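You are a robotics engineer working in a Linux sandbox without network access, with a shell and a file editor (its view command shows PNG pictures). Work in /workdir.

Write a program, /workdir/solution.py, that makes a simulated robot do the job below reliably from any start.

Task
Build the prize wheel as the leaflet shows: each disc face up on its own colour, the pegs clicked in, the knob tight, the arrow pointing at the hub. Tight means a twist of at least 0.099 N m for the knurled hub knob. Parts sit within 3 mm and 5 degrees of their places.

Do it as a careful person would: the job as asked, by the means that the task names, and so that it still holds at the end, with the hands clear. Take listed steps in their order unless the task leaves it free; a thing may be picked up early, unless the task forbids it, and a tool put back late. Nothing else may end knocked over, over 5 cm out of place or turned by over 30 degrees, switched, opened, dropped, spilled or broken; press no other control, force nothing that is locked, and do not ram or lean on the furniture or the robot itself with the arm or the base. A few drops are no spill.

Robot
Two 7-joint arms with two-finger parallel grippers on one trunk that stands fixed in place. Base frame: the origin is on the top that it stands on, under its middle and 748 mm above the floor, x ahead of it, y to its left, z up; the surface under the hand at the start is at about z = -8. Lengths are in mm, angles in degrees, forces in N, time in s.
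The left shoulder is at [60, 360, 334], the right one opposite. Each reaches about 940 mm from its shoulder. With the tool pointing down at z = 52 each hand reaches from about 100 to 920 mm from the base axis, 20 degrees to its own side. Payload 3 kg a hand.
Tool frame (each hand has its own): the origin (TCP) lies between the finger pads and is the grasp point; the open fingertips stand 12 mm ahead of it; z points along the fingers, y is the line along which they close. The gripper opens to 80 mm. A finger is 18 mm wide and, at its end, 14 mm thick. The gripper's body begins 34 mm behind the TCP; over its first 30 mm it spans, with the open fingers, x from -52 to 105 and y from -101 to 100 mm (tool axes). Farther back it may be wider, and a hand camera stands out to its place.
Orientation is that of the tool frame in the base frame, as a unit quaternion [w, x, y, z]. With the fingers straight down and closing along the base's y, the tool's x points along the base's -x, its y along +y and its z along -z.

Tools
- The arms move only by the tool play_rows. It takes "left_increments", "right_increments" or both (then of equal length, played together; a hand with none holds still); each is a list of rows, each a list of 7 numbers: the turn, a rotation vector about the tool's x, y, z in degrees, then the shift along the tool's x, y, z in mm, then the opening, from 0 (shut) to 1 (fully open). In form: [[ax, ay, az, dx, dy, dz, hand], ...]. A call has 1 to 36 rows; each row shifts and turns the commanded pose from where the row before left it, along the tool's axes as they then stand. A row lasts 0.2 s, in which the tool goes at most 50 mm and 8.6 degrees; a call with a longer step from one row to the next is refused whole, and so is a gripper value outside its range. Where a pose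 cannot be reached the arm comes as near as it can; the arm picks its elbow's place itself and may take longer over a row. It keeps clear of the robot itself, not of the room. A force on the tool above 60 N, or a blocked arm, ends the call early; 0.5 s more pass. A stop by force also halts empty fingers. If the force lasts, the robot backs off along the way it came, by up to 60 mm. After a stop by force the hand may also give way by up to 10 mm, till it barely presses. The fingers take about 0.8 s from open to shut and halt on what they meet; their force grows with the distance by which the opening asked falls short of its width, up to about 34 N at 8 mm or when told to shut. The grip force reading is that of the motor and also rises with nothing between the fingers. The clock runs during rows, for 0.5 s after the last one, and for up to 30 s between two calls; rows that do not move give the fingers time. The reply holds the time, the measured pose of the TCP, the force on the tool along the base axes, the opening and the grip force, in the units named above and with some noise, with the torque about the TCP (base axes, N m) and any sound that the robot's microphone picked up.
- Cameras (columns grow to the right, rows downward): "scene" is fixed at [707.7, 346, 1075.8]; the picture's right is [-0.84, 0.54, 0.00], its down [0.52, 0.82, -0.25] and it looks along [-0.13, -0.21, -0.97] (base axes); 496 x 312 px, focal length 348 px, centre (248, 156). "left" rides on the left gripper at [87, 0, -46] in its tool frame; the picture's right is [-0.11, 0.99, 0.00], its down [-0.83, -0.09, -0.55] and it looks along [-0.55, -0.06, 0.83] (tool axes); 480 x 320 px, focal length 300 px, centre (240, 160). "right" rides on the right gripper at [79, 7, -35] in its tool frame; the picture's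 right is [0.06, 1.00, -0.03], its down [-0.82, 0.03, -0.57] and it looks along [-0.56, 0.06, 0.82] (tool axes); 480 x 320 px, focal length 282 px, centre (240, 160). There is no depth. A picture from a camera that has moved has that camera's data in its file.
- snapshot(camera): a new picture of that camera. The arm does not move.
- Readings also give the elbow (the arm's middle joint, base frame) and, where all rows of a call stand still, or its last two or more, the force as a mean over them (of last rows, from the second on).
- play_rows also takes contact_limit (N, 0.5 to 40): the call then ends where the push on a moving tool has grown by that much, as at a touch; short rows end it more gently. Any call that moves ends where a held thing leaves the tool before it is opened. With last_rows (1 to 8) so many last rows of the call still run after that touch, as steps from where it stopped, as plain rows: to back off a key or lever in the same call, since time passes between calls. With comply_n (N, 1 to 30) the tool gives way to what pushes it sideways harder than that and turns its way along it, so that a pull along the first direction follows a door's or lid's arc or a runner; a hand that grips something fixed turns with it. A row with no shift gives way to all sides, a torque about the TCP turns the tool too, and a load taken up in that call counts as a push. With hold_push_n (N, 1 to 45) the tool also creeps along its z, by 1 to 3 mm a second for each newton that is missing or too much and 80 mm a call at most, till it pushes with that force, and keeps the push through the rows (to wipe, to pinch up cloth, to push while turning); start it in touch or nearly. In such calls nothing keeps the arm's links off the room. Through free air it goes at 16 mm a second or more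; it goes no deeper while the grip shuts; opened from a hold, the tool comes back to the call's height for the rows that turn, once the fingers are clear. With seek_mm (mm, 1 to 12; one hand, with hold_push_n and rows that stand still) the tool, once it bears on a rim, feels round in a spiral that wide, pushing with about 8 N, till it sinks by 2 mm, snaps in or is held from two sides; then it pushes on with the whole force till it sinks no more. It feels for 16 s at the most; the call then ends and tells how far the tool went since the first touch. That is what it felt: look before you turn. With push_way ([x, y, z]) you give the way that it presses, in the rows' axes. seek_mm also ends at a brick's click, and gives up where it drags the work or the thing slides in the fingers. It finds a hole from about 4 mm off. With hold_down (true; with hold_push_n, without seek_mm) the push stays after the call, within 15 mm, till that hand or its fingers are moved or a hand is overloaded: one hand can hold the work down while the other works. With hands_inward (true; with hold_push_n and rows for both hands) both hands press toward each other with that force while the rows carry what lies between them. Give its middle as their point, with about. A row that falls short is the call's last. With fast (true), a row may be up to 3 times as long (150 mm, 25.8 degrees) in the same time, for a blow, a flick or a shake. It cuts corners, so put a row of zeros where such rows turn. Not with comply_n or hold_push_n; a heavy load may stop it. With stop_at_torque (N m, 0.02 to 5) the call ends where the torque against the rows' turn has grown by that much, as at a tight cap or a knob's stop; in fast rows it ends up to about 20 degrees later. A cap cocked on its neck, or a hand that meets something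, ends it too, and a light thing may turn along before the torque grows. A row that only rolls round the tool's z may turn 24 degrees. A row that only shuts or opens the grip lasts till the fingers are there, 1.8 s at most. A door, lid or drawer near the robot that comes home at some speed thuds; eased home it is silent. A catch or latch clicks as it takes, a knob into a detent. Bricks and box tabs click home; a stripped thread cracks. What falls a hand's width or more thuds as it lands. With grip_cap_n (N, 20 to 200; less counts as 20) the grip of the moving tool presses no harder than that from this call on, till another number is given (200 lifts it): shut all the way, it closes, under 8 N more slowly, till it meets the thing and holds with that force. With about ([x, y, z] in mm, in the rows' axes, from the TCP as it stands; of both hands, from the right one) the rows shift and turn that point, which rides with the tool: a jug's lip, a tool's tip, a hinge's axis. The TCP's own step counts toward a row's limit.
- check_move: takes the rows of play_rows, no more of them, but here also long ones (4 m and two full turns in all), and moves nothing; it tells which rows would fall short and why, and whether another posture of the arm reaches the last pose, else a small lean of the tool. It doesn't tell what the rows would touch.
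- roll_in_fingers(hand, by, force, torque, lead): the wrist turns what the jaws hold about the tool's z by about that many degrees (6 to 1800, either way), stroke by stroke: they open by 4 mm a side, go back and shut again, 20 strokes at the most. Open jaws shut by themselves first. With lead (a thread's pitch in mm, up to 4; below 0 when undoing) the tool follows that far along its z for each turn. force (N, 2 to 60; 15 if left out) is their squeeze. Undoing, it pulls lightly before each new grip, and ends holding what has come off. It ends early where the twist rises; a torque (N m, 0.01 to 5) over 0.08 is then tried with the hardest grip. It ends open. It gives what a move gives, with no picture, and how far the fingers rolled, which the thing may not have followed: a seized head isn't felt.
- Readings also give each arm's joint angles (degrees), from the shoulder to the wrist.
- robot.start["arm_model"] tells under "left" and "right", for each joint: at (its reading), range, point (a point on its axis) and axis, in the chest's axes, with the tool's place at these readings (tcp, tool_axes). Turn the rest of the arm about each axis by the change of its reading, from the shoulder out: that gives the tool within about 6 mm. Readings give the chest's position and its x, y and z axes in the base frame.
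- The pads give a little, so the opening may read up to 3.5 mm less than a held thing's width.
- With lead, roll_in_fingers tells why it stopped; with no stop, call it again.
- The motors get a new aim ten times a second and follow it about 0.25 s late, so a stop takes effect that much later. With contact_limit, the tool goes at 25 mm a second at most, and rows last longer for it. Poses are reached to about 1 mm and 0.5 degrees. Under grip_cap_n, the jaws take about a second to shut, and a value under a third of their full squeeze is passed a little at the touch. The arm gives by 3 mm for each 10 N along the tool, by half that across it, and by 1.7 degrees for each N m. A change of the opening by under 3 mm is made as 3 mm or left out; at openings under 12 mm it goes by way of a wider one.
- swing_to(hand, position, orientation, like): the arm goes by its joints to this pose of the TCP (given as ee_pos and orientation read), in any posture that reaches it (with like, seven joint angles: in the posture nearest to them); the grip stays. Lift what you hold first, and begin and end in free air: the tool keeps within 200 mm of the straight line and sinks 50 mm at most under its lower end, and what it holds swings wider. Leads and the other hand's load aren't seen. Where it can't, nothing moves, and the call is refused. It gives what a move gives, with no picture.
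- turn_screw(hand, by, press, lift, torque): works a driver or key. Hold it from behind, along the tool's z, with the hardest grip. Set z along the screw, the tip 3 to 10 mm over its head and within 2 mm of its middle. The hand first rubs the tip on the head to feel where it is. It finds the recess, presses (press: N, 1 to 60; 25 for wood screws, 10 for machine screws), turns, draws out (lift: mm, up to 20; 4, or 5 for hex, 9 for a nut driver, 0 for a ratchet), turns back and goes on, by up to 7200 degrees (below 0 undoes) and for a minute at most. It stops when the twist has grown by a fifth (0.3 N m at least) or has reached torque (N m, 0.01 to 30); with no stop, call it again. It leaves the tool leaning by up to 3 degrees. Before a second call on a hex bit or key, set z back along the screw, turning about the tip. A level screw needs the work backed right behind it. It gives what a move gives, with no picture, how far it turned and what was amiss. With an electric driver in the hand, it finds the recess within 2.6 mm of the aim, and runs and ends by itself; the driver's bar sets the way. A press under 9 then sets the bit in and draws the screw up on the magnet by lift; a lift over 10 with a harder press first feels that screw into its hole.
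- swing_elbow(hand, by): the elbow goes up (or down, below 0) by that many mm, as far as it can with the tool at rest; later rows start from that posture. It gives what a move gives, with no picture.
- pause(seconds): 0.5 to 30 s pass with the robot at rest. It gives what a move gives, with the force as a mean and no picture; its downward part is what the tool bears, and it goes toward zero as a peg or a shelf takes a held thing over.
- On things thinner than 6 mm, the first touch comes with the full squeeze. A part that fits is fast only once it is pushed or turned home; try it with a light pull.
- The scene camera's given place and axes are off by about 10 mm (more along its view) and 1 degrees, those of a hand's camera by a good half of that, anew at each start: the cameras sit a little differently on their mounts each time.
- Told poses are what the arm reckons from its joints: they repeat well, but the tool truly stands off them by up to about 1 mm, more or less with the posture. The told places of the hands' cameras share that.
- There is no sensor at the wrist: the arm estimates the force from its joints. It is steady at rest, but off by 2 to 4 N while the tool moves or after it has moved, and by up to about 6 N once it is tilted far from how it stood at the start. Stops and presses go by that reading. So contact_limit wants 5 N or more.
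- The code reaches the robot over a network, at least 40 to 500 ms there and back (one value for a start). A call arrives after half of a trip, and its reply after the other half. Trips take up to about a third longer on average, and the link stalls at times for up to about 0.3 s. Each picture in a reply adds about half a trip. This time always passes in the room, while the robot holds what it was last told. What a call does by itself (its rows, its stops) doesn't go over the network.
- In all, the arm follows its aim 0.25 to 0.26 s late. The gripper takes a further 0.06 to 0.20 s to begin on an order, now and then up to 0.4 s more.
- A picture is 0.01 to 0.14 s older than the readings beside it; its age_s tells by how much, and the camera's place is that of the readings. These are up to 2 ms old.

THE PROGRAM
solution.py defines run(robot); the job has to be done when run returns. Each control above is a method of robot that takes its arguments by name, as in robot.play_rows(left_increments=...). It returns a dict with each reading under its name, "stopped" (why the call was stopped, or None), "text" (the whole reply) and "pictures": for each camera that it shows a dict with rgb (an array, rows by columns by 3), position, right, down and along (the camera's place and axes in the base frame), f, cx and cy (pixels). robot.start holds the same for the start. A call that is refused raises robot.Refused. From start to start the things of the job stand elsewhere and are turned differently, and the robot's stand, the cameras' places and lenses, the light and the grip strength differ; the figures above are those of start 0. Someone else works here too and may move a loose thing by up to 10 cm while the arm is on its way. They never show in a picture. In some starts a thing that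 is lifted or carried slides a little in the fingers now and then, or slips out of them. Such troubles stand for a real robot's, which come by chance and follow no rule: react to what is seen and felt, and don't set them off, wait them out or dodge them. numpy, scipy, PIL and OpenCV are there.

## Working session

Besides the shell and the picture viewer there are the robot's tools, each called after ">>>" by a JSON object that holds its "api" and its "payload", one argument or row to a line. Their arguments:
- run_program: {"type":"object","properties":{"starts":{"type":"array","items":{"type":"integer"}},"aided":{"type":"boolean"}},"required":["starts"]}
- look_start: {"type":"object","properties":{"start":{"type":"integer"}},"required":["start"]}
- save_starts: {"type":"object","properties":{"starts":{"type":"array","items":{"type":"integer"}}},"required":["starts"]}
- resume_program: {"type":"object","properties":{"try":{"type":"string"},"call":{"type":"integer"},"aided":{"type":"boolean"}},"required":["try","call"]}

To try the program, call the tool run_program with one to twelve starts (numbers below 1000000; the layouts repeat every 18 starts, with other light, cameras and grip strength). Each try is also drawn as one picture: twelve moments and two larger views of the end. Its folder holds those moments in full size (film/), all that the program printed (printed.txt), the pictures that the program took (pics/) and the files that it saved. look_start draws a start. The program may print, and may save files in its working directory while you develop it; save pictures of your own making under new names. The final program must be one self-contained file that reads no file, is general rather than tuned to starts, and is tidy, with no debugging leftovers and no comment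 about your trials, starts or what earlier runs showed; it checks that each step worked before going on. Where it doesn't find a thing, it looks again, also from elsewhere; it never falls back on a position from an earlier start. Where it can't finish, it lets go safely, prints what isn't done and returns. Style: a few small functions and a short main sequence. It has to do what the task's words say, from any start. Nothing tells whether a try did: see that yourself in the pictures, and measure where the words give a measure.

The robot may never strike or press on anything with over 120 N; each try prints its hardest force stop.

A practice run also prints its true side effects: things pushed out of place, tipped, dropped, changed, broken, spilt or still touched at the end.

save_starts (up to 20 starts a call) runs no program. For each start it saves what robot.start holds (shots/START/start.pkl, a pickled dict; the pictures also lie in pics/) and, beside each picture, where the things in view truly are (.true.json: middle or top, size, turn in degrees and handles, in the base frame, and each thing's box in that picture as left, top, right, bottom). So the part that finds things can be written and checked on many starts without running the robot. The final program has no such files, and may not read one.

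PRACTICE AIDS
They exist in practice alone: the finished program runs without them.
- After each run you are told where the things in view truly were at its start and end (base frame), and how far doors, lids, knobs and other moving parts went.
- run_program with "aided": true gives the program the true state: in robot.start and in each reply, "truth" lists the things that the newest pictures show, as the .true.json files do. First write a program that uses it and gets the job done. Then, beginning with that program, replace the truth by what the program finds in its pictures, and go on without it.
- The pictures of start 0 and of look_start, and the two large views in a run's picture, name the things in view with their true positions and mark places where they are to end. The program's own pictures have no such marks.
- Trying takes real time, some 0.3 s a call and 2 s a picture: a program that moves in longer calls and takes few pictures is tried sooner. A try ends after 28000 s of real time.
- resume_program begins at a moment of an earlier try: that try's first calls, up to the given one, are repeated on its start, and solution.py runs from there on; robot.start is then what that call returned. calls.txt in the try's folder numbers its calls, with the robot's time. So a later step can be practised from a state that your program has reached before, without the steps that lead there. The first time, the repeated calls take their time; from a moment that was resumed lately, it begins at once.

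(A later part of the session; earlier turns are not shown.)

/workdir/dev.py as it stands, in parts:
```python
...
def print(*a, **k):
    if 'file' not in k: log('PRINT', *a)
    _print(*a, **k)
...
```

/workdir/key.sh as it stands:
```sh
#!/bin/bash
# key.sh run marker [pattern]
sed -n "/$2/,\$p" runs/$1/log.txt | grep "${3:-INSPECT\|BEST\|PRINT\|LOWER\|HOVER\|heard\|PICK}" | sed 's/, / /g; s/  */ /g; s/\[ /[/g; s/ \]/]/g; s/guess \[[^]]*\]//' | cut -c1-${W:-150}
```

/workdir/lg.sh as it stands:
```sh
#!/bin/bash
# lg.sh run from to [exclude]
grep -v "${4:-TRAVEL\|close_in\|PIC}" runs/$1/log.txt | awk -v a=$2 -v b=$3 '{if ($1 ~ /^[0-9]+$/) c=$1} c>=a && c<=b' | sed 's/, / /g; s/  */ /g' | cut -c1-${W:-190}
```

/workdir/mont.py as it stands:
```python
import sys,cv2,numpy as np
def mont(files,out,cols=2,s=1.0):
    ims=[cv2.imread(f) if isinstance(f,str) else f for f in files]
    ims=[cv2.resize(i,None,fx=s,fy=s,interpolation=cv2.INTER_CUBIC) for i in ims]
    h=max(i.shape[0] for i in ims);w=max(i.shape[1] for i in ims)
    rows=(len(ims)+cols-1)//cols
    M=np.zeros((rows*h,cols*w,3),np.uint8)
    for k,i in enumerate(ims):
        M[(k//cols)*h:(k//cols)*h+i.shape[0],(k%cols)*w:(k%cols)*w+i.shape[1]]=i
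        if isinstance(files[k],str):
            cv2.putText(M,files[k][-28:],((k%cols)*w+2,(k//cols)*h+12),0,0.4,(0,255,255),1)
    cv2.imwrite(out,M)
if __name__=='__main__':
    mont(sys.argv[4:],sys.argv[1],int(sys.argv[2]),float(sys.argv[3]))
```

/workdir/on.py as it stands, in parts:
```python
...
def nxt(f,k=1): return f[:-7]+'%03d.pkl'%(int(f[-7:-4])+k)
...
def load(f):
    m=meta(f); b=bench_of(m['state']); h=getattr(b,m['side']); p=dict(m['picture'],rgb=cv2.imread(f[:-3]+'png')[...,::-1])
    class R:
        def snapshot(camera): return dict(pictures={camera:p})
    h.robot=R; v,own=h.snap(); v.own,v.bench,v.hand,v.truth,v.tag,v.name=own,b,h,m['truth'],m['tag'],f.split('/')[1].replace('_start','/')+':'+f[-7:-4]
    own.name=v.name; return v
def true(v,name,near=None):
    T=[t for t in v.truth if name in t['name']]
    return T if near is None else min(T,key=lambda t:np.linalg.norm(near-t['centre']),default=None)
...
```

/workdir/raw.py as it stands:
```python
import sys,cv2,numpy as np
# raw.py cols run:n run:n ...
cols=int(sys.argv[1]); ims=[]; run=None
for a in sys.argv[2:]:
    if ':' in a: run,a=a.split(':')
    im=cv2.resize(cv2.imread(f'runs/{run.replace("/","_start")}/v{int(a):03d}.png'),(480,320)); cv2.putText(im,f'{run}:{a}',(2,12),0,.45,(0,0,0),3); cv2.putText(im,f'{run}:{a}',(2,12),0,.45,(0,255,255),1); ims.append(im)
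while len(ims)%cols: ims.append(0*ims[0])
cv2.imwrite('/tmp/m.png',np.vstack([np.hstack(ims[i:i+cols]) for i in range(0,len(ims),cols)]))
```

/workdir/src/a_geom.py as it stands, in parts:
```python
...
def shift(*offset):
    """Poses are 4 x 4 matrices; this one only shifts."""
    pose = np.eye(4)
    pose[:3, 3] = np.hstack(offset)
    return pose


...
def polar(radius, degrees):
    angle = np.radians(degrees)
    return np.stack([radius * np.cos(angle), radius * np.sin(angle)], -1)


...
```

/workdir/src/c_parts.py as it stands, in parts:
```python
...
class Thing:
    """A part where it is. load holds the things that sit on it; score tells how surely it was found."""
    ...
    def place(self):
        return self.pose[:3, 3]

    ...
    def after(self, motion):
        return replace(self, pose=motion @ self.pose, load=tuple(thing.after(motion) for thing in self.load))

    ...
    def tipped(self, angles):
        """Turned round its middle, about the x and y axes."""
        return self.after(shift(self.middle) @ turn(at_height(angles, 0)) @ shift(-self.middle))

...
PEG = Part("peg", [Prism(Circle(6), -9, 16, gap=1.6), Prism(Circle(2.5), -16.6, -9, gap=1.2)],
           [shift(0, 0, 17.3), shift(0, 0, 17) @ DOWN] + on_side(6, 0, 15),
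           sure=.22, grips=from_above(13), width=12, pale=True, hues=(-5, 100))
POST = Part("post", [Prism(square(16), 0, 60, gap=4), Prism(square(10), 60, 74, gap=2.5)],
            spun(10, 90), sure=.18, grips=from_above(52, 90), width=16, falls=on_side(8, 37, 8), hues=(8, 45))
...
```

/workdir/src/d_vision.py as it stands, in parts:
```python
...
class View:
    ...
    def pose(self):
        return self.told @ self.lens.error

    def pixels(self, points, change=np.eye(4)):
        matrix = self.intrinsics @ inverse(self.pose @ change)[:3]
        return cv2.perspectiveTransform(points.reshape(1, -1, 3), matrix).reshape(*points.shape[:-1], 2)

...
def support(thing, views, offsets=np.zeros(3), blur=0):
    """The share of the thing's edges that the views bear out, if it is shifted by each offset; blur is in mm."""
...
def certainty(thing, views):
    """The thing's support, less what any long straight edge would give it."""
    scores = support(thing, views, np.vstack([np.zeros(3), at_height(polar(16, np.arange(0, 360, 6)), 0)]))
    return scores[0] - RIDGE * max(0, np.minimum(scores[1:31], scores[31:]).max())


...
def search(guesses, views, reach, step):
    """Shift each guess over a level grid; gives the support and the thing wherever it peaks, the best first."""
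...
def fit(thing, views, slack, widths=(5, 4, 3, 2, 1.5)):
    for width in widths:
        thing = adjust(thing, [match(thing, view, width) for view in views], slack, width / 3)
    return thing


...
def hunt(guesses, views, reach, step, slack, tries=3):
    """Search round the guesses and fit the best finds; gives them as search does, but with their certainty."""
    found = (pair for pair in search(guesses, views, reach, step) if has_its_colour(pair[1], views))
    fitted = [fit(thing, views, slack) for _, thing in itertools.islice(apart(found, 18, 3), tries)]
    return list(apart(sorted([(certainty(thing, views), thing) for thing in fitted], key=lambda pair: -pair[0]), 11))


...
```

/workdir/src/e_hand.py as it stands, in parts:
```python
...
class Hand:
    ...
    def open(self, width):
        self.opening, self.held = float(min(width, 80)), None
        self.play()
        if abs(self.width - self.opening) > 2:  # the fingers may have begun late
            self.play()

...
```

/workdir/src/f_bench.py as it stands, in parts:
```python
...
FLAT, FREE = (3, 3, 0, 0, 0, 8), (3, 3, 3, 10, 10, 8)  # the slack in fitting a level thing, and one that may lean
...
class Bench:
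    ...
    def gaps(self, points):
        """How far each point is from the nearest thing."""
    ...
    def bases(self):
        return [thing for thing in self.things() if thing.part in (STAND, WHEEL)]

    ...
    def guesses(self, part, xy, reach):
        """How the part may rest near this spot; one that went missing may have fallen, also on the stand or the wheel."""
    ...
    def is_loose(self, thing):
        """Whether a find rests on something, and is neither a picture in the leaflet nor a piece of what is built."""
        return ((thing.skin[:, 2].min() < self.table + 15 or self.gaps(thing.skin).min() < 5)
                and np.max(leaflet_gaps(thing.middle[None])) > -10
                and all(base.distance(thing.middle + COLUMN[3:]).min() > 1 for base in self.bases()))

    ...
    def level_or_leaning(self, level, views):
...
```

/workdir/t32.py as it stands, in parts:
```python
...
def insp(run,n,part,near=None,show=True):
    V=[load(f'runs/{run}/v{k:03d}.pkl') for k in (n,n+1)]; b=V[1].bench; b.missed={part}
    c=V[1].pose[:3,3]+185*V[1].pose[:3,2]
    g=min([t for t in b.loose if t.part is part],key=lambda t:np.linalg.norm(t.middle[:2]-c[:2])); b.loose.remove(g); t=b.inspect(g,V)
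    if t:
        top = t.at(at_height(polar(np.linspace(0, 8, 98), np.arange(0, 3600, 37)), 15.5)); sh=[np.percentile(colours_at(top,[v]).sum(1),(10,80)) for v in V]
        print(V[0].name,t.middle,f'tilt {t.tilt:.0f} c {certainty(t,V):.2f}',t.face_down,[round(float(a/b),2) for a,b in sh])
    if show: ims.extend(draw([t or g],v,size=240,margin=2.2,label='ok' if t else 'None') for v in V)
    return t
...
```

```bash
cd /workdir; W=170 ./key.sh 041_start99 "===== post_stands" | head -70
```

```text
 628 1079.1 INSPECT  0.31 -> post [541.2 -348.1 3.7] tilt 0 ERR [0.2 -0.1 -0.4] true tilt 0 pointe c 0.27
 628 1079.1 BEST_GRIP [541.2 -348.1 52.8] x [-0.8 -0.6 -0.] open 29 crowd 0.0 z [0. 0. -1.]
 636 1091.0 PRINT Mishap: the fingers shut without the post
 655 1140.8 INSPECT  0.34 -> post [544.9 -373.8 11.3] tilt 90 ERR [-0.4 -0.4 -0.7] true tilt 90 pointe c 0.33
 655 1140.8 BEST_GRIP [565.5 -356.5 19.1] x [-0.8 -0.6 -0.] open 25 crowd 0.2 z [0. 0. -1.]
 661 1148.5 PRINT Mishap: the fingers met something beside the post
 680 1196.2 INSPECT  0.31 -> post [545.2 -373.7 11.3] tilt 90 ERR [-0. -0.3 -0.7] true tilt 90 pointe c 0.33
 680 1196.2 BEST_GRIP [565.9 -356.4 19.1] x [-0.8 -0.6 -0.] open 25 crowd 0.2 z [0. 0. -1.]
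 686 1204.0 PRINT Mishap: the fingers met something beside the post
 705 1257.3 INSPECT  0.33 -> post [545.1 -373.4 11.3] tilt 90 ERR [-0.2 0. -0.7] true tilt 90 pointe c 0.33
 705 1257.3 BEST_GRIP [583.3 -341.3 19.1] x [-0.8 -0.6 -0.] open 20 crowd 0.2 z [0. 0. -1.]
 711 1266.0 PRINT Mishap: the fingers met something beside the post
 730 1319.7 INSPECT  0.18 -> None 
 734 1329.5 INSPECT  0.36 -> post [545.3 -373.6 11.3] tilt 90 ERR [0. -0.1 -0.7] true tilt 90 pointe c 0.33
 734 1329.5 BEST_GRIP [565.9 -356.2 19.1] x [-0.8 -0.6 -0.] open 25 crowd 0.2 z [0. 0. -1.]
 740 1339.0 PRINT Mishap: the fingers met something beside the post
 761 1401.9 INSPECT  0.14 -> None 
 771 1446.5 INSPECT  0.20 -> None 
 775 1454.5 INSPECT  0.14 -> None 
 788 1508.8 INSPECT  0.18 -> None 
 792 1518.8 INSPECT  0.17 -> None 
 796 1527.9 INSPECT  0.14 -> None 
 806 1573.2 INSPECT  0.20 -> post [518.5 154.8 48.3] tilt 93 ERR [-49. 471.2 34.7] true tilt 90 pointe c 0.20
 806 1573.2 BEST_GRIP [522. 127.8 54.8] x [-0.1 1. 0.] open 25 crowd 5.6 z [-0. 0. -1.]
 806 1573.2 BEST_GRIP [551.2 114. 47.2] x [-1. -0.1 0.2] open 55 crowd 0.6 z [-0.2 -0. -1.]
 815 1586.2 PICK held [-3.6 0. 18.1] [150.2 86.4 15.3]
 823 1601.0 INSPECT  0.20 -> None 
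 837 1664.5 INSPECT  0.16 -> None 
 844 1679.0 INSPECT  0.14 -> None 
 855 1727.9 INSPECT  0.17 -> None 
 859 1737.3 INSPECT  0.16 -> None 
 864 1749.7 INSPECT  0.15 -> None 
 876 1798.4 INSPECT  0.21 -> None 
 880 1807.0 INSPECT  0.15 -> None 
 884 1815.5 INSPECT  0.14 -> None 
 895 1865.3 INSPECT  0.18 -> None 
 905 1911.0 INSPECT  0.19 -> None 
 909 1918.8 INSPECT  0.16 -> None 
 913 1928.0 INSPECT  0.16 -> None 
 917 1937.1 INSPECT  0.15 -> None 
 921 1944.0 INSPECT  0.31 -> post [544.8 -373.8 11.3] tilt 90 ERR [-0.5 -0.4 -0.7] true tilt 90 pointe c 0.33
 921 1944.0 BEST_GRIP [580.7 -343.7 19.1] x [0.8 0.6 -0.] open 20 crowd 0.2 z [-0. -0. -1.]
 927 1954.0 PRINT Mishap: the fingers met something beside the post
 960 2064.7 INSPECT  0.14 -> None 
 972 2118.3 INSPECT  0.17 -> None 
 976 2127.4 INSPECT  0.16 -> None 
 980 2136.3 INSPECT  0.14 -> None 
 992 2185.9 INSPECT  0.21 -> None 
 996 2196.1 INSPECT  0.18 -> None 
1006 2244.0 INSPECT  0.18 -> None 
1010 2254.7 INSPECT  0.17 -> None 
1014 2266.5 INSPECT  0.16 -> None 
1018 2276.9 INSPECT  0.16 -> None 
1022 2286.1 INSPECT  0.15 -> None 
1026 2296.0 INSPECT  0.14 -> None 
1030 2306.8 INSPECT  0.14 -> None 
1034 2315.6 INSPECT  0.33 -> post [544.5 -373.6 11.3] tilt 90 ERR [-0.7 -0.2 -0.7] true tilt 90 pointe c 0.34
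1034 2315.6 BEST_GRIP [582.8 -341.6 19.1] x [-0.8 -0.6 -0.] open 20 crowd 0.2 z [0. 0. -1.]
1040 2324.6 PRINT Mishap: the fingers met something beside the post
1066 2398.0 INSPECT  0.16 -> None 
1070 2407.1 INSPECT  0.14 -> post [720.9 -464.3 3.8] tilt 93 ERR [151.3 -78.5 -10.] true tilt 90 pointe c 0.18
1070 2407.1 BEST_GRIP [722.8 -437.1 10.2] x [-0.1 -1. 0.1] open 25 crowd 0.1 z [-0. -0.1 -1.]
1072 2411.2 PRINT Mishap: the post is no longer where it was
1073 2412.3 PRINT Not done: post arrow
1074 2414.9 PRINT end 2414.9 calls 1074 pics 324 MB 262
```

```bash
cd /workdir && W=170 ./lg.sh 041_start99 624 637 TRAVEL; grep PIC runs/041_start99/log.txt | awk '($1>=650 && $1<=661) || ($1>=800 && $1<=810)'
```

```text
 624 1072.1 PIC 142 right post_stands.view_fixture.look_round.look
 624 1072.1 VIEW_FIXTURE post's socket [494.7 184.8 9.2] tilt 0[([226.0 226.0 71.0] [-7.0 63.0])]
 625 1075.8 r travel.fly 14 [533.6 -337.7 144.0] F [-1.4 -0.2 -0.9] w 18.9 q [-30 145 -4 25 61] 
 626 1075.8 PIC 143 right set_post.take.find.look_round.look
 627 1079.1 r travel.fly 13 [534.6 -361.8 143.2] F [-0.8 -1.1 -0.8] w 18.9 q [-15 144 16 28 -71] 
 628 1079.1 PIC 144 right set_post.take.find.look_round.look
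 628 1079.1 INSPECT guess [ 541.6 -348.4 3.7] 0.31 -> post [ 541.2 -348.1 3.7] tilt 0 ERR [ 0.2 -0.1 -0.4] true tilt 0 pointe c 0.27
 628 1079.1 BEST_GRIP [ 541.2 -348.1 52.8] x [-0.8 -0.6 -0. ] open 29 crowd 0.0 z [ 0. 0. -1.]
 629 1082.2 r travel.fly 7 [540.9 -348.2 123.6] F [-1.0 -0.8 -1.4] w 29.1 q [-23 141 9 29 -40] 
 630 1082.2 PIC 145 right set_post.take.pick
 631 1083.3 r close_in.move 2 [542.0 -347.6 96.3] F [-1.2 -0.5 -0.6] w 29.1 q [-20 140 13 25 -44] 
 632 1084.2 r close_in.move 2 [540.6 -348.0 92.6] F [-1.1 -0.5 -0.8] w 29.1 q [-20 141 13 25 -44] 
 633 1085.2 r close_in.move 2 [540.9 -347.9 89.2] F [-1.0 -0.2 -0.4] w 29.1 q [-20 141 14 24 -45] 
 634 1088.7 r grasp.feel_to 15 [541.3 -347.4 52.5] F [-1.0 -2.8 -0.2] w 29.1 q [-16 139 18 20 -48] 
 635 1089.9 r grip.open 1 [541.3 -347.5 52.3] F [-1.5 -3.2 0.2] w 0.0 q [-16 139 18 20 -48] 
 636 1091.0 r grip.open 1 [541.3 -347.5 52.3] F [-1.4 -3.0 0.1] w 29.1 q [-16 139 18 20 -48] 
 636 1091.0 PRINT Mishap: the fingers shut without the post
 637 1092.0 r recover.move 2 [541.0 -347.8 82.3] F [-1.9 -1.6 0.2] w 29.1 q [-19 140 14 23 -45] 
 637 1092.0 ===== post_stands
 651 1116.3 PIC 152 right set_post.take.find.scan.look
 653 1138.0 PIC 153 right set_post.take.find.look_round.look
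 655 1140.8 PIC 154 right set_post.take.find.look_round.look
 657 1144.1 PIC 155 right set_post.take.pick
 800 1534.5 PIC 214 left set_post.take.find.scan.look
 802 1536.9 PIC 215 left set_post.take.find.scan.look
 804 1569.7 PIC 216 left set_post.take.find.look_round.look
 806 1573.2 PIC 217 left set_post.take.find.look_round.look
 808 1578.6 PIC 218 left set_post.take.pick
```

```bash
cd /workdir && ./py raw.py 2 041/99:145 153 154 155 216 217
```

```text
(no output)
```

View /tmp/m.png

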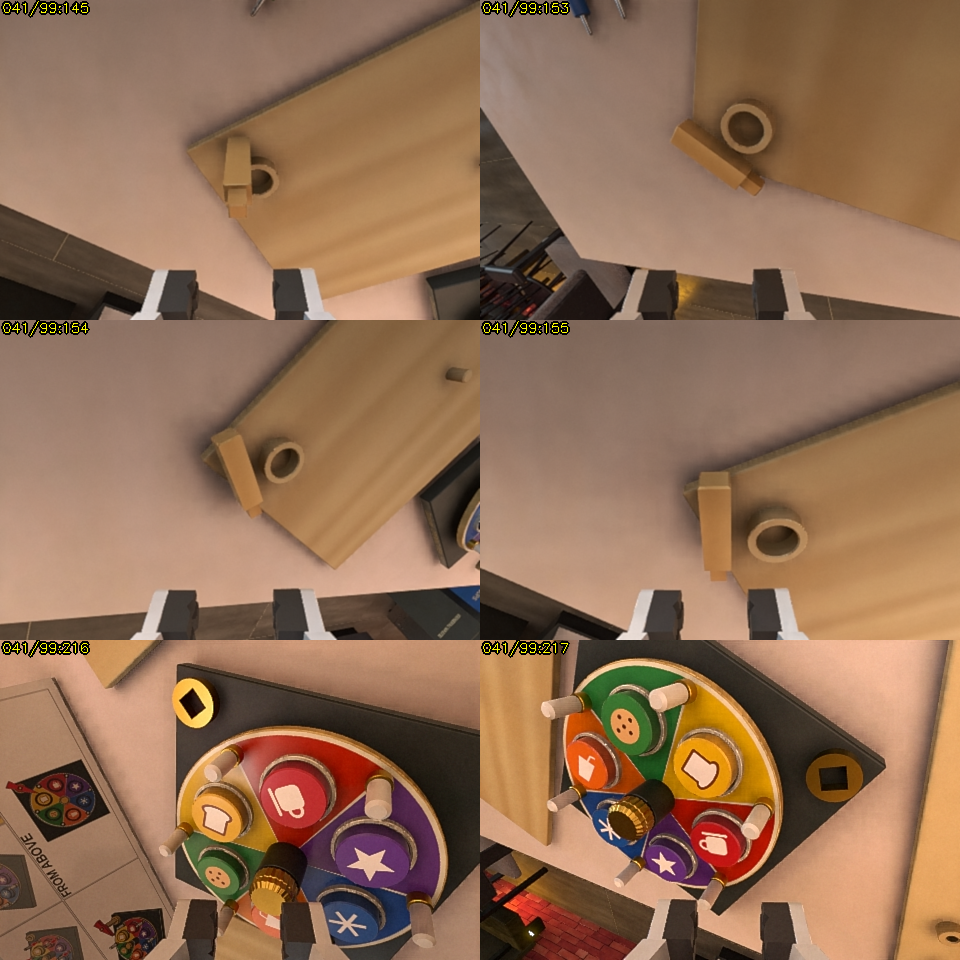

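```bash
cd /workdir; W=170 ./key.sh 041_start100 "===== pegs_are_in" | grep -v "None" | head -64
```

```text
 314 736.8 INSPECT  0.45 -> peg [599.5 297.9 9.6] tilt 90 ERR [-0.5 -0.1 0.6] true tilt 90 rim pe c 0.34
 314 736.8 BEST_GRIP [599.2 297.9 17.4] x [-0.7 0.7 -0.] open 36 crowd 1.1 z [0. -0. -1.]
 323 751.4 PICK held [-0.8 0. 7.5] [-38.8 -83.8 -39.4]
 331 767.3 INSPECT  1.00 -> peg [500.2 318.2 9.6] tilt 90 ERR [0.2 0.2 0.6] true tilt 90 rim pe c 0.36
 331 767.3 BEST_GRIP [494.3 323.9 17.4] x [-0.7 0.7 -0.] open 21 crowd 1.2 z [0. -0. -1.]
 331 767.3 BEST_GRIP [494.3 323.9 17.4] x [-0.7 0.7 -0.] open 21 crowd 1.2 z [0. -0. -1.]
 340 781.8 PICK held [-7.9 0. 7.4] [0.3 -90. -0.1]
 353 805.3 HOVER goal [406.9 -61.3 61.6] x [-0.2 -1. -0.] crowd 0.1 held [0. 0. 15.6] peg [407.6 -61.5 70.3] tilt 0 ERR [-0.4 0.5 0.3] true tilt 1 rim pe
 357 811.4 LOWER 4.3 off [0. 0.2]
 360 814.4 r click.move 1 [407.0 -61.5 60.7] F [1.6 2.0 9.8] w 10.2 q [-11 145 11 17 -43] {'heard': 'snap'}
 375 842.6 INSPECT  0.37 -> peg [519.8 299.8 9.6] tilt 90 ERR [0.8 -0.2 0.6] true tilt 90 rim pe c 0.37
 375 842.6 BEST_GRIP [526.7 304.2 17.4] x [0.8 0.5 -0.] open 21 crowd 1.0 z [-0. -0. -1.]
 375 842.6 BEST_GRIP [526.7 304.2 17.4] x [0.8 0.5 -0.] open 21 crowd 1.0 z [-0. -0. -1.]
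 384 857.8 PICK held [-8. 0. 7.5] [0.2 -90.1 0.1]
 402 892.1 HOVER goal [492. -36. 62.] x [0.7 -0.7 0.] crowd 0.2 held [-0.1 0. 15.9] peg [492.3 -35.3 70.2] tilt 0 ERR [0.3 0.7 -0.8] true tilt 0 rim pe
 406 898.5 LOWER 3.6 off [0.6 0.7]
 410 902.5 r click.move 1 [491.5 -35.7 58.8] F [-0.5 0.2 12.8] w 9.9 q [5 129 -5 24 -96] {'heard': 'snap'}
 422 923.5 INSPECT  0.36 -> peg [564. 376.1 25.9] tilt 170 ERR [0. 0.1 5.9] true tilt 8 rim pe c 0.27
 422 923.5 BEST_GRIP [562.6 374.4 38.6] x [-1. -0.3 -0.1] open 25 crowd 0.1 z [0.1 0.1 -1.]
 431 937.4 PICK held [0.1 0. 12.1] [23.5 -178.4 0.]
 447 968.7 HOVER goal [342. -0. 69.9] x [1. 0.3 0.] crowd 0.1 held [-0. 0. 23.9] peg [342.4 0.4 70.4] tilt 0 ERR [0.4 0.4 -5.6] true tilt 180 rim pe
 451 975.1 LOWER 0.1 off [0.3 1.]
 479 1018.2 INSPECT  0.36 -> peg [510.6 260.1 9.6] tilt 90 ERR [0.6 0.1 0.6] true tilt 90 rim pe c 0.35
 479 1018.2 BEST_GRIP [515.6 253.6 17.4] x [0.6 -0.8 -0.] open 21 crowd 1.0 z [-0. 0. -1.]
 488 1034.8 PICK held [-7.5 0. 7.8] [0.3 -89.9 -0.2]
 504 1065.8 HOVER goal [342.7 -0.9 62.8] x [1. 0.3 0.] crowd 0.1 held [-0. 0. 16.8] peg [343.2 -0.4 68.8] tilt 0 ERR [-0.8 -0.4 -0.2] true tilt 0 rim pe
 508 1071.6 LOWER 8.5 off [0.7 0.2]
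 530 1102.0 INSPECT  0.35 -> peg [597. 407.2 9.6] tilt 90 ERR [1. 0.2 0.6] true tilt 90 rim pe c 0.34
 530 1102.0 BEST_GRIP [597.8 399.1 17.4] x [0.1 -1. -0.] open 21 crowd 1.0 z [-0. 0. -1.]
 539 1115.1 PICK held [-8. 0. 8.3] [0.2 -90. -0.1]
 555 1147.6 HOVER goal [341. 3.9 62.5] x [1. 0.2 0.] crowd 0.1 held [0.2 0. 16.5] peg [341.3 4.8 70.6] tilt 0 ERR [0.3 -0.2 -0.4] true tilt 1 rim pe
 559 1153.8 LOWER 3.9 off [-0.1 0.6]
 562 1156.8 r click.move 1 [340.7 3.5 61.0] F [0.9 0.1 9.6] w 9.9 q [23 144 -27 19 -122] {'heard': 'snap'}
 576 1182.5 INSPECT  0.35 -> peg [585. 333.2 9.6] tilt 90 ERR [1. 0.2 0.6] true tilt 90 rim pe c 0.32
 576 1182.5 BEST_GRIP [584.9 332.9 17.4] x [-1. 0.3 -0.] open 36 crowd 1.0 z [0. 0. -1.]
 582 1192.5 PRINT Mishap: the fingers met something beside the peg
 597 1224.1 INSPECT  0.40 -> peg [585. 333.5 9.6] tilt 90 ERR [1. 0.5 0.6] true tilt 90 rim pe c 0.32
 597 1224.1 BEST_GRIP [581.3 331.5 17.4] x [-0.9 -0.4 -0.] open 36 crowd 1.0 z [0. 0. -1.]
 603 1233.5 PRINT Mishap: the fingers met something beside the peg
 620 1268.5 INSPECT  0.37 -> peg [584.9 332.8 9.6] tilt 90 ERR [0.9 -0.2 0.6] true tilt 90 rim pe c 0.32
 620 1268.5 BEST_GRIP [587.7 329.7 17.4] x [-0.7 0.7 -0.] open 38 crowd 1.0 z [0. -0. -1.]
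 629 1282.6 PICK held [4. 0. 8.] [-91.3 -52.4 -90.8]
 637 1300.1 INSPECT  1.00 -> peg [507.3 331.1 9.6] tilt 90 ERR [0.3 0.1 0.6] true tilt 90 rim pe c 0.30
 637 1300.1 BEST_GRIP [502.9 324.2 17.4] x [-0.5 -0.8 -0.] open 21 crowd 1.0 z [0. 0. -1.]
 646 1313.6 PICK held [-8. 0. 7.8] [0.2 -89.9 0.3]
 662 1346.0 HOVER goal [514.1 47.3 62.4] x [-1. -0.2 -0.] crowd 0.2 held [-0.2 0. 16.4] peg [514.3 47.7 70.] tilt 0 ERR [0.3 -0.3 0.] true tilt 1 rim pe
 666 1352.1 LOWER 4.5 off [-0.2 0.4]
 670 1356.2 r click.move 1 [513.2 46.7 59.9] F [-1.5 0.7 9.2] w 9.9 q [-20 113 21 34 14] {'heard': 'snap'}
 768 1615.1 PRINT Mishap: no peg is to be seen
 827 1779.9 INSPECT  0.31 -> peg [360.4 1.8 35.2] tilt 90 ERR [0.4 0.8 0.2] true tilt 90 rim pe c 0.24
 827 1779.9 BEST_GRIP [366. -4. 43.] x [0.7 -0.7 -0.] open 38 crowd 8.6 z [-0. 0. -1.]
 827 1779.9 BEST_GRIP [369.5 41.5 47.5] x [0.7 0.7 0.2] open 55 crowd 0.6 z [0.1 0.1 -1.]
 836 1800.2 PICK held [-3.8 0. 17.7] [-149.8 86.7 -16.1]
 945 2103.9 PRINT Mishap: no peg is to be seen
1022 2357.9 PRINT Mishap: no peg is to be seen
1118 2658.9 PRINT Mishap: no peg is to be seen
1119 2661.2 PRINT Not done: peg post arrow
1120 2663.6 PRINT end 2663.6 calls 1120 pics 347 MB 274
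```

```bash
cd /workdir; grep PIC runs/041_start100/log.txt | awk '($1>=420 && $1<=424) || ($1>=445 && $1<=476) || ($1>=502 && $1<=526)|| ($1>=824 && $1<=850)' | cut -c1-90; cat runs/03[4589]*/log.txt runs/041*/log.txt | grep -A9 "HOVER.*\] peg" | grep LOWER | awk '{print int($4+10.5)-10}' | sort -n | uniq -c | tr '\n' ';'
```

```text
 420  919.5 PIC 108 left place_peg.take.find.look_round.look
 422  923.5 PIC 109 left place_peg.take.find.look_round.look
 424  927.4 PIC 110 left place_peg.take.pick
 447  968.7 PIC 111 right place_peg.hover
 466  993.7 PIC 112 right pegs_are_in.take_stock.view_wheel.look
 470 1000.3 PIC 113 right pegs_are_in.take_stock.view_wheel.look
 472 1004.0 PIC 114 right pegs_are_in.look_round.look
 474 1007.3 PIC 115 right pegs_are_in.look_round.look
 504 1065.8 PIC 119 right place_peg.hover
 524 1091.6 PIC 120 right pegs_are_in.take_stock.view_wheel.look
 526 1094.9 PIC 121 right pegs_are_in.take_stock.view_wheel.look
 825 1775.9 PIC 218 right place_peg.take.find.look_round.look
 827 1779.9 PIC 219 right place_peg.take.find.look_round.look
 829 1790.1 PIC 220 right place_peg.take.pick
 836 1800.2 PICK held [-3.8  0.  17.7] [-149.8   86.7  -16.1]
 842 1814.8 PIC 221 right place_peg.take.find.look_round.look
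 844 1818.6 PIC 222 right place_peg.take.find.look_round.look
 846 1827.2 PIC 223 right place_peg.take.find.look_round.look
 848 1831.7 PIC 224 right place_peg.take.find.look_round.look
 850 1837.4 PIC 225 right place_peg.take.find.look_round.look
      2 -1;      3 0;      3 1;      3 2;     11 3;     48 4;     94 5;     85 6;     12 7;      3 8;      1 9;
```

```bash
cd /workdir && cat > t82.py <<'EOF'
from on import *
R='runs/041_start100/v%03d.pkl'
ims=[]
def at(n,p,m=2.2):
    v=load(R%n); t=Thing(PEG,shift(p),v.bench.size); c=v.pixels(t.place[None])[0]; s=m*36*v.focal/np.linalg.norm(v.pose[:3,3]-t.place); sc=240/s
    im=cv2.warpAffine(v.rgb[...,::-1].astype(np.uint8),np.c_[np.eye(2)*sc,120-sc*c],(240,240),flags=cv2.INTER_CUBIC); cv2.putText(im,str(n),(2,12),0,.45,(0,255,255),1); ims.append(im)
for n in 108,109,110: at(n,(564,376,22))
at(111,(342,0,70))
for n in 114,115,119: at(n,(342,0,45))
at(121,(342,0,45))
for n in 218,219,221,222: at(n,(360,2,35))
cv2.imwrite('/tmp/m.png',np.vstack([np.hstack(ims[k:k+4]) for k in range(0,12,4)]))
for n in 114,119,121:
    v=load(R%n); print(n,[(t['centre'],t['tilt']) for t in true(v,'peg') if t['centre'][0]<400])
EOF
./py t82.py
```

```text
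114 [([346.0, 13.0, 41.0], 73)]
119 [([344.0, 0.0, 69.0], 0), ([346.0, 13.0, 41.0], 73)]
121 [([357.0, 4.0, 35.0], 90), ([283.0, 30.0, -2.0], 90)]
```

View /tmp/m.png

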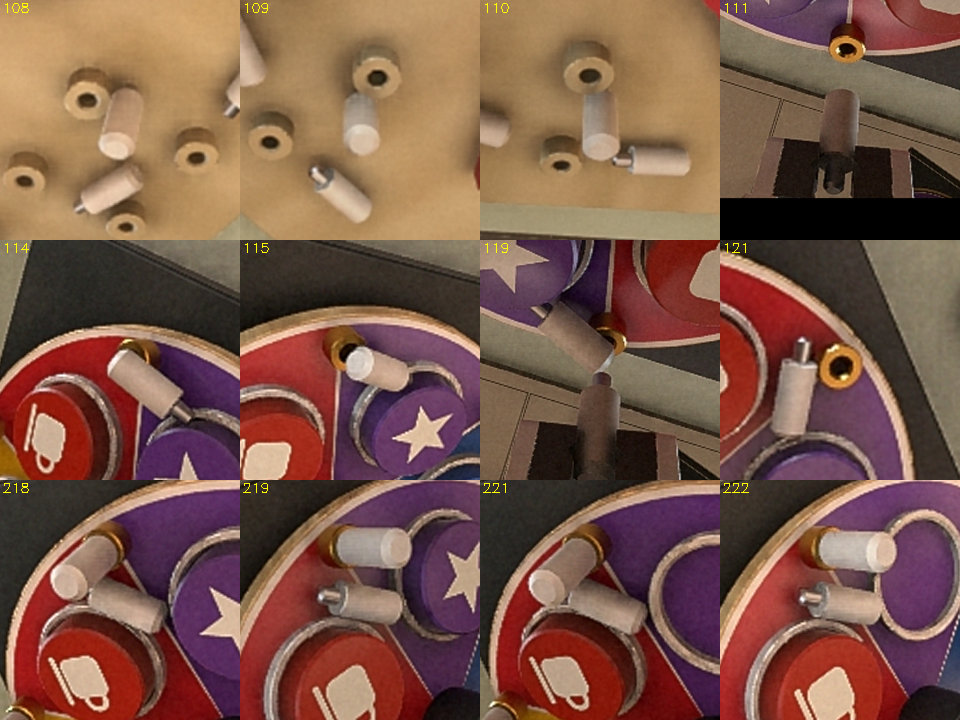

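```bash
cd /workdir && cat t52.py t53.py; cat > t83.py <<'EOF'
from on import *
def show(run,n,part,xy):
    vs=[load(f'runs/{run}/v{k:03d}.pkl') for k in (n,n+1)]; b=vs[1].bench; b.missed={part}
    G=b.guesses(part,np.array(xy,float),0); print(run,n,[(t['centre'],t['tilt']) for t in true(vs[0],part.name) if np.linalg.norm(np.subtract(t['centre'][:2],xy))<25])
    for tilt in 0,90,180:
        for c,level in hunt([t for t in G if abs(t.tilt-tilt)<45],vs,20,2,FLAT,6)[:3]:
            t=b.level_or_leaning(level,vs)
            print('  ',tilt,f'level {level.middle} c {c:.2f} s {support(level,vs):.2f} loose {b.is_loose(level)} -> {t.middle} tilt {t.tilt:.0f} c {certainty(t,vs):.2f} s {support(t,vs):.2f} loose {b.is_loose(t)} occl {certainty(replace(t,load=b.bases()),vs):.2f} gap {b.gaps(t.skin).min():.1f}')
show('041_start100',108,PEG,(565,378))
show('041_start100',114,PEG,(346,13))
show('041_start100',218,PEG,(360,2))
show('041_start100',221,PEG,(360,2))
show('041_start99',216,POST,(522,120))
EOF
./py t83.py
```

```text
from on import *
import re
# data set: all inspections, with the truth of the part pooled between two drops/picks
OUT=[]
for run in sorted(glob.glob('runs/02[479]_*')+glob.glob('runs/03[0-9]_*')):
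    segs=[[]]; last=[]
    for l in open(run+'/log.txt'):
        if ' PIC ' in l: last.append(int(l.split()[3])); segs[-1].append(('pic',last[-1])); tag=l.split()[-1]
        if ' INSPECT ' in l: segs[-1].append(('ins',last[-2],l,tag))
        if ' SCAN ' in l and 'find' in tag: segs[-1].append(('scan',last[-3],l,tag))
        if '.open ' in l or 'grasp.feel_to' in l or 'screw_knob 0' in l: segs.append([])
    for s in segs:
        T={}
        for e in s:
            if e[0]=='pic':
                for t in meta(f'{run}/v{e[1]:03d}.pkl')['truth']: T[t['name'],tuple(np.round(np.array(t['centre'])/6)) if 'peg' in t['name'] else 0]=t
        for e in s:
            if e[0]!='pic': OUT.append(dict(kind=e[0],f=f'{run}/v{e[1]:03d}.pkl',line=e[2],tag=e[3],truth=list(T.values()),guess=np.array(re.search(r'guess \[([^]]*)\]',e[2]).group(1).split(),float) if e[0]=='ins' else None))
pickle.dump(OUT,open('/tmp/cases.pkl','wb')); print(len(OUT))
for c in OUT:
    if c['kind']=='ins':
        for tag,name in ('screw_knob','knob'),('set_post','pointer post'):
            T=[t for t in c['truth'] if name in t['name']]
            if tag in c['tag'] and T and np.linalg.norm(c['guess'][:2]-T[0]['centre'][:2])<50 and ('None' in c['line']): print(c['f'],c['guess'],T[0]['centre'],T[0]['tilt'])
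from on import *
C={c['f']:c for c in pickle.load(open('/tmp/cases.pkl','rb')) if c['kind']=='ins'}
ims=[]
for name in sys.argv[1:]:
    r,n=name.split(':'); f=f"runs/{r.replace('/','_start')}/v{int(n):03d}.pkl"; c=C[f]
    V=[load(f),load(nxt(f))]; b=V[1].bench; g=min(b.loose,key=lambda t:np.linalg.norm(t.place-c['guess'])); b.loose.remove(g); b.missed={g.part}
    G=b.guesses(g.part,g.middle[:2],0); best=None
    for tilt in 0,90,180:
        for s,level in hunt([t for t in G if abs(t.tilt-tilt)<45],V,20,2,FLAT,6)[:1]:
            t=b.level_or_leaning(level,V); print(name,tilt,f'level {s:.2f} {level.middle} -> {t.middle} tilt {t.tilt:.0f} sup {support(t,V):.2f} cert {certainty(t,V):.2f} kn {knurling(t,V):.2f} loose {b.is_loose(t)}')
            if not best or certainty(t,V)>certainty(best,V): best=t
    ims+=[draw([best],v,240,margin=1.6) for v in V]
while len(ims)%6: ims.append(0*ims[0])
cv2.imwrite('/tmp/m.png',np.vstack([np.hstack(ims[i:i+6]) for i in range(0,len(ims),6)]))
041_start100 108 [([564.0, 376.0, 20.0], 8)]
   0 level [563.43 375.77  20.01] c 0.21 s 0.23 loose True -> [563.43 375.77  20.01] tilt 0 c 0.21 s 0.23 loose True occl 0.21 gap -4.8
   90 level [568.51 379.66   9.61] c 0.10 s 0.11 loose True -> [567.89 381.75  13.22] tilt 114 c 0.14 s 0.16 loose True occl 0.14 gap -1.8
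   90 level [577.1  396.22  -1.93] c 0.07 s 0.09 loose True -> [574.97 392.77   1.84] tilt 67 c 0.15 s 0.17 loose True occl 0.15 gap -5.7
   180 level [564.52 376.58  20.29] c 0.14 s 0.15 loose True -> [564.03 376.12  26.2 ] tilt 170 c 0.27 s 0.29 loose True occl 0.27 gap -4.1
041_start100 114 [([346.0, 13.0, 41.0], 73)]
   90 level [345.62  14.8   43.24] c 0.25 s 0.32 loose True -> [346.54  13.12  41.32] tilt 71 c 0.42 s 0.48 loose True occl 0.42 gap -0.0
   90 level [366.57   6.04  39.24] c 0.12 s 0.18 loose True -> [366.57   6.04  39.24] tilt 90 c 0.12 s 0.18 loose True occl 0.12 gap 2.0
   180 level [338.89  -6.03  53.92] c 0.08 s 0.11 loose True -> [340.4    1.81  55.1 ] tilt 161 c 0.17 s 0.21 loose True occl 0.17 gap 1.3
   180 level [327.39  -1.92  57.92] c 0.06 s 0.10 loose False -> [335.73  -0.41  63.32] tilt 150 c 0.12 s 0.16 loose False occl 0.12 gap 9.7
   180 level [333.51  16.08  57.92] c 0.05 s 0.11 loose False -> [329.51  21.07  63.59] tilt 169 c 0.16 s 0.20 loose False occl 0.16 gap 16.3
041_start100 218 [([360.0, 1.0, 35.0], 90), ([341.0, 3.0, 47.0], 1)]
   0 level [341.66   3.58  45.64] c 0.40 s 0.48 loose False -> [341.66   3.58  45.64] tilt 0 c 0.40 s 0.48 loose False occl 0.45 gap -1.1
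   0 level [351.21 -15.02  57.64] c 0.06 s 0.11 loose True -> [351.21 -15.02  57.64] tilt 0 c 0.06 s 0.11 loose True occl 0.06 gap -0.0
   90 level [360.28   1.56  35.24] c 0.24 s 0.27 loose True -> [360.28   1.56  35.24] tilt 90 c 0.24 s 0.27 loose True occl 0.26 gap -0.0
   90 level [345.55  12.78  43.24] c 0.15 s 0.17 loose True -> [345.55  12.78  43.24] tilt 90 c 0.15 s 0.17 loose True occl 0.13 gap -0.9
   90 level [380.98  13.68  39.24] c 0.09 s 0.14 loose True -> [383.52  14.03  40.65] tilt 98 c 0.13 s 0.18 loose True occl 0.13 gap -0.8
   180 level [341.62   3.54  53.92] c 0.22 s 0.30 loose False -> [341.62   3.54  53.92] tilt 180 c 0.22 s 0.30 loose False occl 0.21 gap -0.6
041_start100 221 [([360.0, 1.0, 35.0], 90), ([341.0, 3.0, 47.0], 1)]
   0 level [342.11   3.46  45.64] c 0.38 s 0.45 loose False -> [342.11   3.46  45.64] tilt 0 c 0.38 s 0.45 loose False occl 0.45 gap -0.7
   0 level [349.78 -16.05  57.64] c 0.10 s 0.13 loose False -> [351.19 -13.47  52.99] tilt 11 c 0.15 s 0.19 loose True occl 0.17 gap 3.0
   90 level [346.28  12.27  43.24] c 0.16 s 0.19 loose True -> [346.28  12.27  43.24] tilt 90 c 0.16 s 0.19 loose True occl 0.12 gap -0.5
   90 level [379.68  12.84  35.24] c 0.10 s 0.15 loose True -> [386.24  14.92  39.65] tilt 106 c 0.19 s 0.22 loose True occl 0.19 gap 0.4
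   180 level [342.07   3.45  53.92] c 0.26 s 0.33 loose False -> [342.07   3.45  53.92] tilt 180 c 0.26 s 0.33 loose False occl 0.20 gap -0.6
   180 level [350.86 -14.48  57.92] c 0.07 s 0.09 loose False -> [350.46 -12.22  53.59] tilt 165 c 0.12 s 0.15 loose True occl 0.12 gap 0.0
041_start99 216 []
   90 level [525.93 120.18  40.85] c 0.16 s 0.21 loose True -> [522.86 119.87  46.9 ] tilt 93 c 0.19 s 0.28 loose True occl 0.19 gap -3.2
   90 level [519.83 101.83  36.85] c 0.11 s 0.13 loose True -> [523.66 104.22  41.1 ] tilt 93 c 0.10 s 0.14 loose True occl 0.10 gap -3.9
```

```bash
cd /workdir && sed -i "s#glob.glob('runs/03\[0-9\]_\*')#glob.glob('runs/0[34][0-9]_*')#; /^for c in OUT:/,\$d" t52.py && ./py t52.py && cat > t84.py <<'EOF'
# standing pegs/posts: free fit against true tilt
from on import *
C=[c for c in pickle.load(open('/tmp/cases.pkl','rb')) if c['kind']=='ins' and c['f']>'runs/034' and 'None' not in c['line']]
sel=[]
for c in C:
    for tag,name,part in ('place_peg','rim peg',PEG),('set_post','pointer post',POST):
        T=[t for t in c['truth'] if name in t['name'] and np.linalg.norm(c['guess'][:2]-t['centre'][:2])<(10 if part is PEG else 25)]
        if tag in c['tag'] and T and T[0]['tilt']<45: sel.append((c,T[0],part))
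sel=[s for k,s in enumerate(sel) if s[1]['tilt']>2 or k%4==0]
for c,T,part in sel[int(sys.argv[1])::2]:
    V=[load(c['f']),load(nxt(c['f']))]; b=V[1].bench
    for s,level in hunt([t for t in b.guesses(part,c['guess'][:2],0) if t.tilt<45],V,20,2,FLAT,6)[:1]:
        guesses=[level.tipped(a).after(shift(0,0,h)) for h in (-5,0,5) for angle in (12,24,36) for a in polar(angle,np.arange(0,360,720/angle))]
        lean=max((fit(st,V,FREE) for st in [level]+[g for _,g in search(guesses,V,8,2)[:8]]),key=lambda t:support(t,V))
        print(part.name,T['tilt'],V[0].name,f"lean {lean.tilt:.1f} sup {support(level,V):.2f} {support(lean,V):.2f} ratio {support(lean,V)/support(level,V):.2f} dz {lean.place[2]-level.place[2]:.1f} was",c['line'].split('tilt')[1].split()[0],flush=True)
EOF
(timeout 500 ./py t84.py 0 > /tmp/a.txt 2>&1 & timeout 500 ./py t84.py 1 > /tmp/b.txt 2>&1; wait); cat /tmp/a.txt /tmp/b.txt | sort -k1,1 -k2,2n | sed 's/ lean//; s/ sup//; s/ratio //'
```

```text
2996
peg 0 034/59:088 0.9 0.36 0.42 1.18 dz -1.4 was 0
peg 0 034/60:103 0.9 0.39 0.44 1.11 dz -1.0 was 0
peg 0 034/67:086 1.3 0.32 0.38 1.20 dz -1.3 was 0
peg 0 034/68:117 1.1 0.32 0.43 1.33 dz -1.9 was 0
peg 0 035/71:103 0.7 0.34 0.45 1.35 dz -1.6 was 0
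peg 0 035/73:103 6.4 0.36 0.40 1.11 dz 0.1 was 0
peg 0 035/77:104 1.3 0.34 0.35 1.03 dz 0.7 was 0
peg 0 035/78:096 1.3 0.42 0.46 1.10 dz -0.9 was 0
peg 0 038/82:113 1.1 0.33 0.42 1.27 dz -1.5 was 0
peg 0 039/87:095 1.5 0.37 0.44 1.20 dz -1.6 was 0
peg 0 039/91:093 2.4 0.42 0.46 1.08 dz 0.9 was 0
peg 0 041/98:096 1.6 0.43 0.49 1.13 dz -1.1 was 0
peg 8 041/100:108 8.4 0.22 0.41 1.84 dz -0.6 was 170
post 0 034/62:156 0.3 0.31 0.35 1.13 dz -1.6 was 0
post 0 035/74:135 0.2 0.39 0.40 1.03 dz -0.6 was 0
post 0 038/80:146 0.2 0.28 0.33 1.17 dz -1.6 was 0
post 0 038/83:136 0.3 0.30 0.31 1.03 dz -1.2 was 0
post 0 038/85:139 0.2 0.37 0.38 1.02 dz -0.5 was 0
post 0 039/89:186 0.6 0.39 0.41 1.04 dz -1.3 was 0
post 0 039/92:134 0.2 0.36 0.38 1.05 dz -0.5 was 0
post 0 041/102:137 0.4 0.35 0.35 1.00 dz -0.7 was 0
post 0 041/95:163 0.5 0.39 0.40 1.04 dz -0.6 was 0
```

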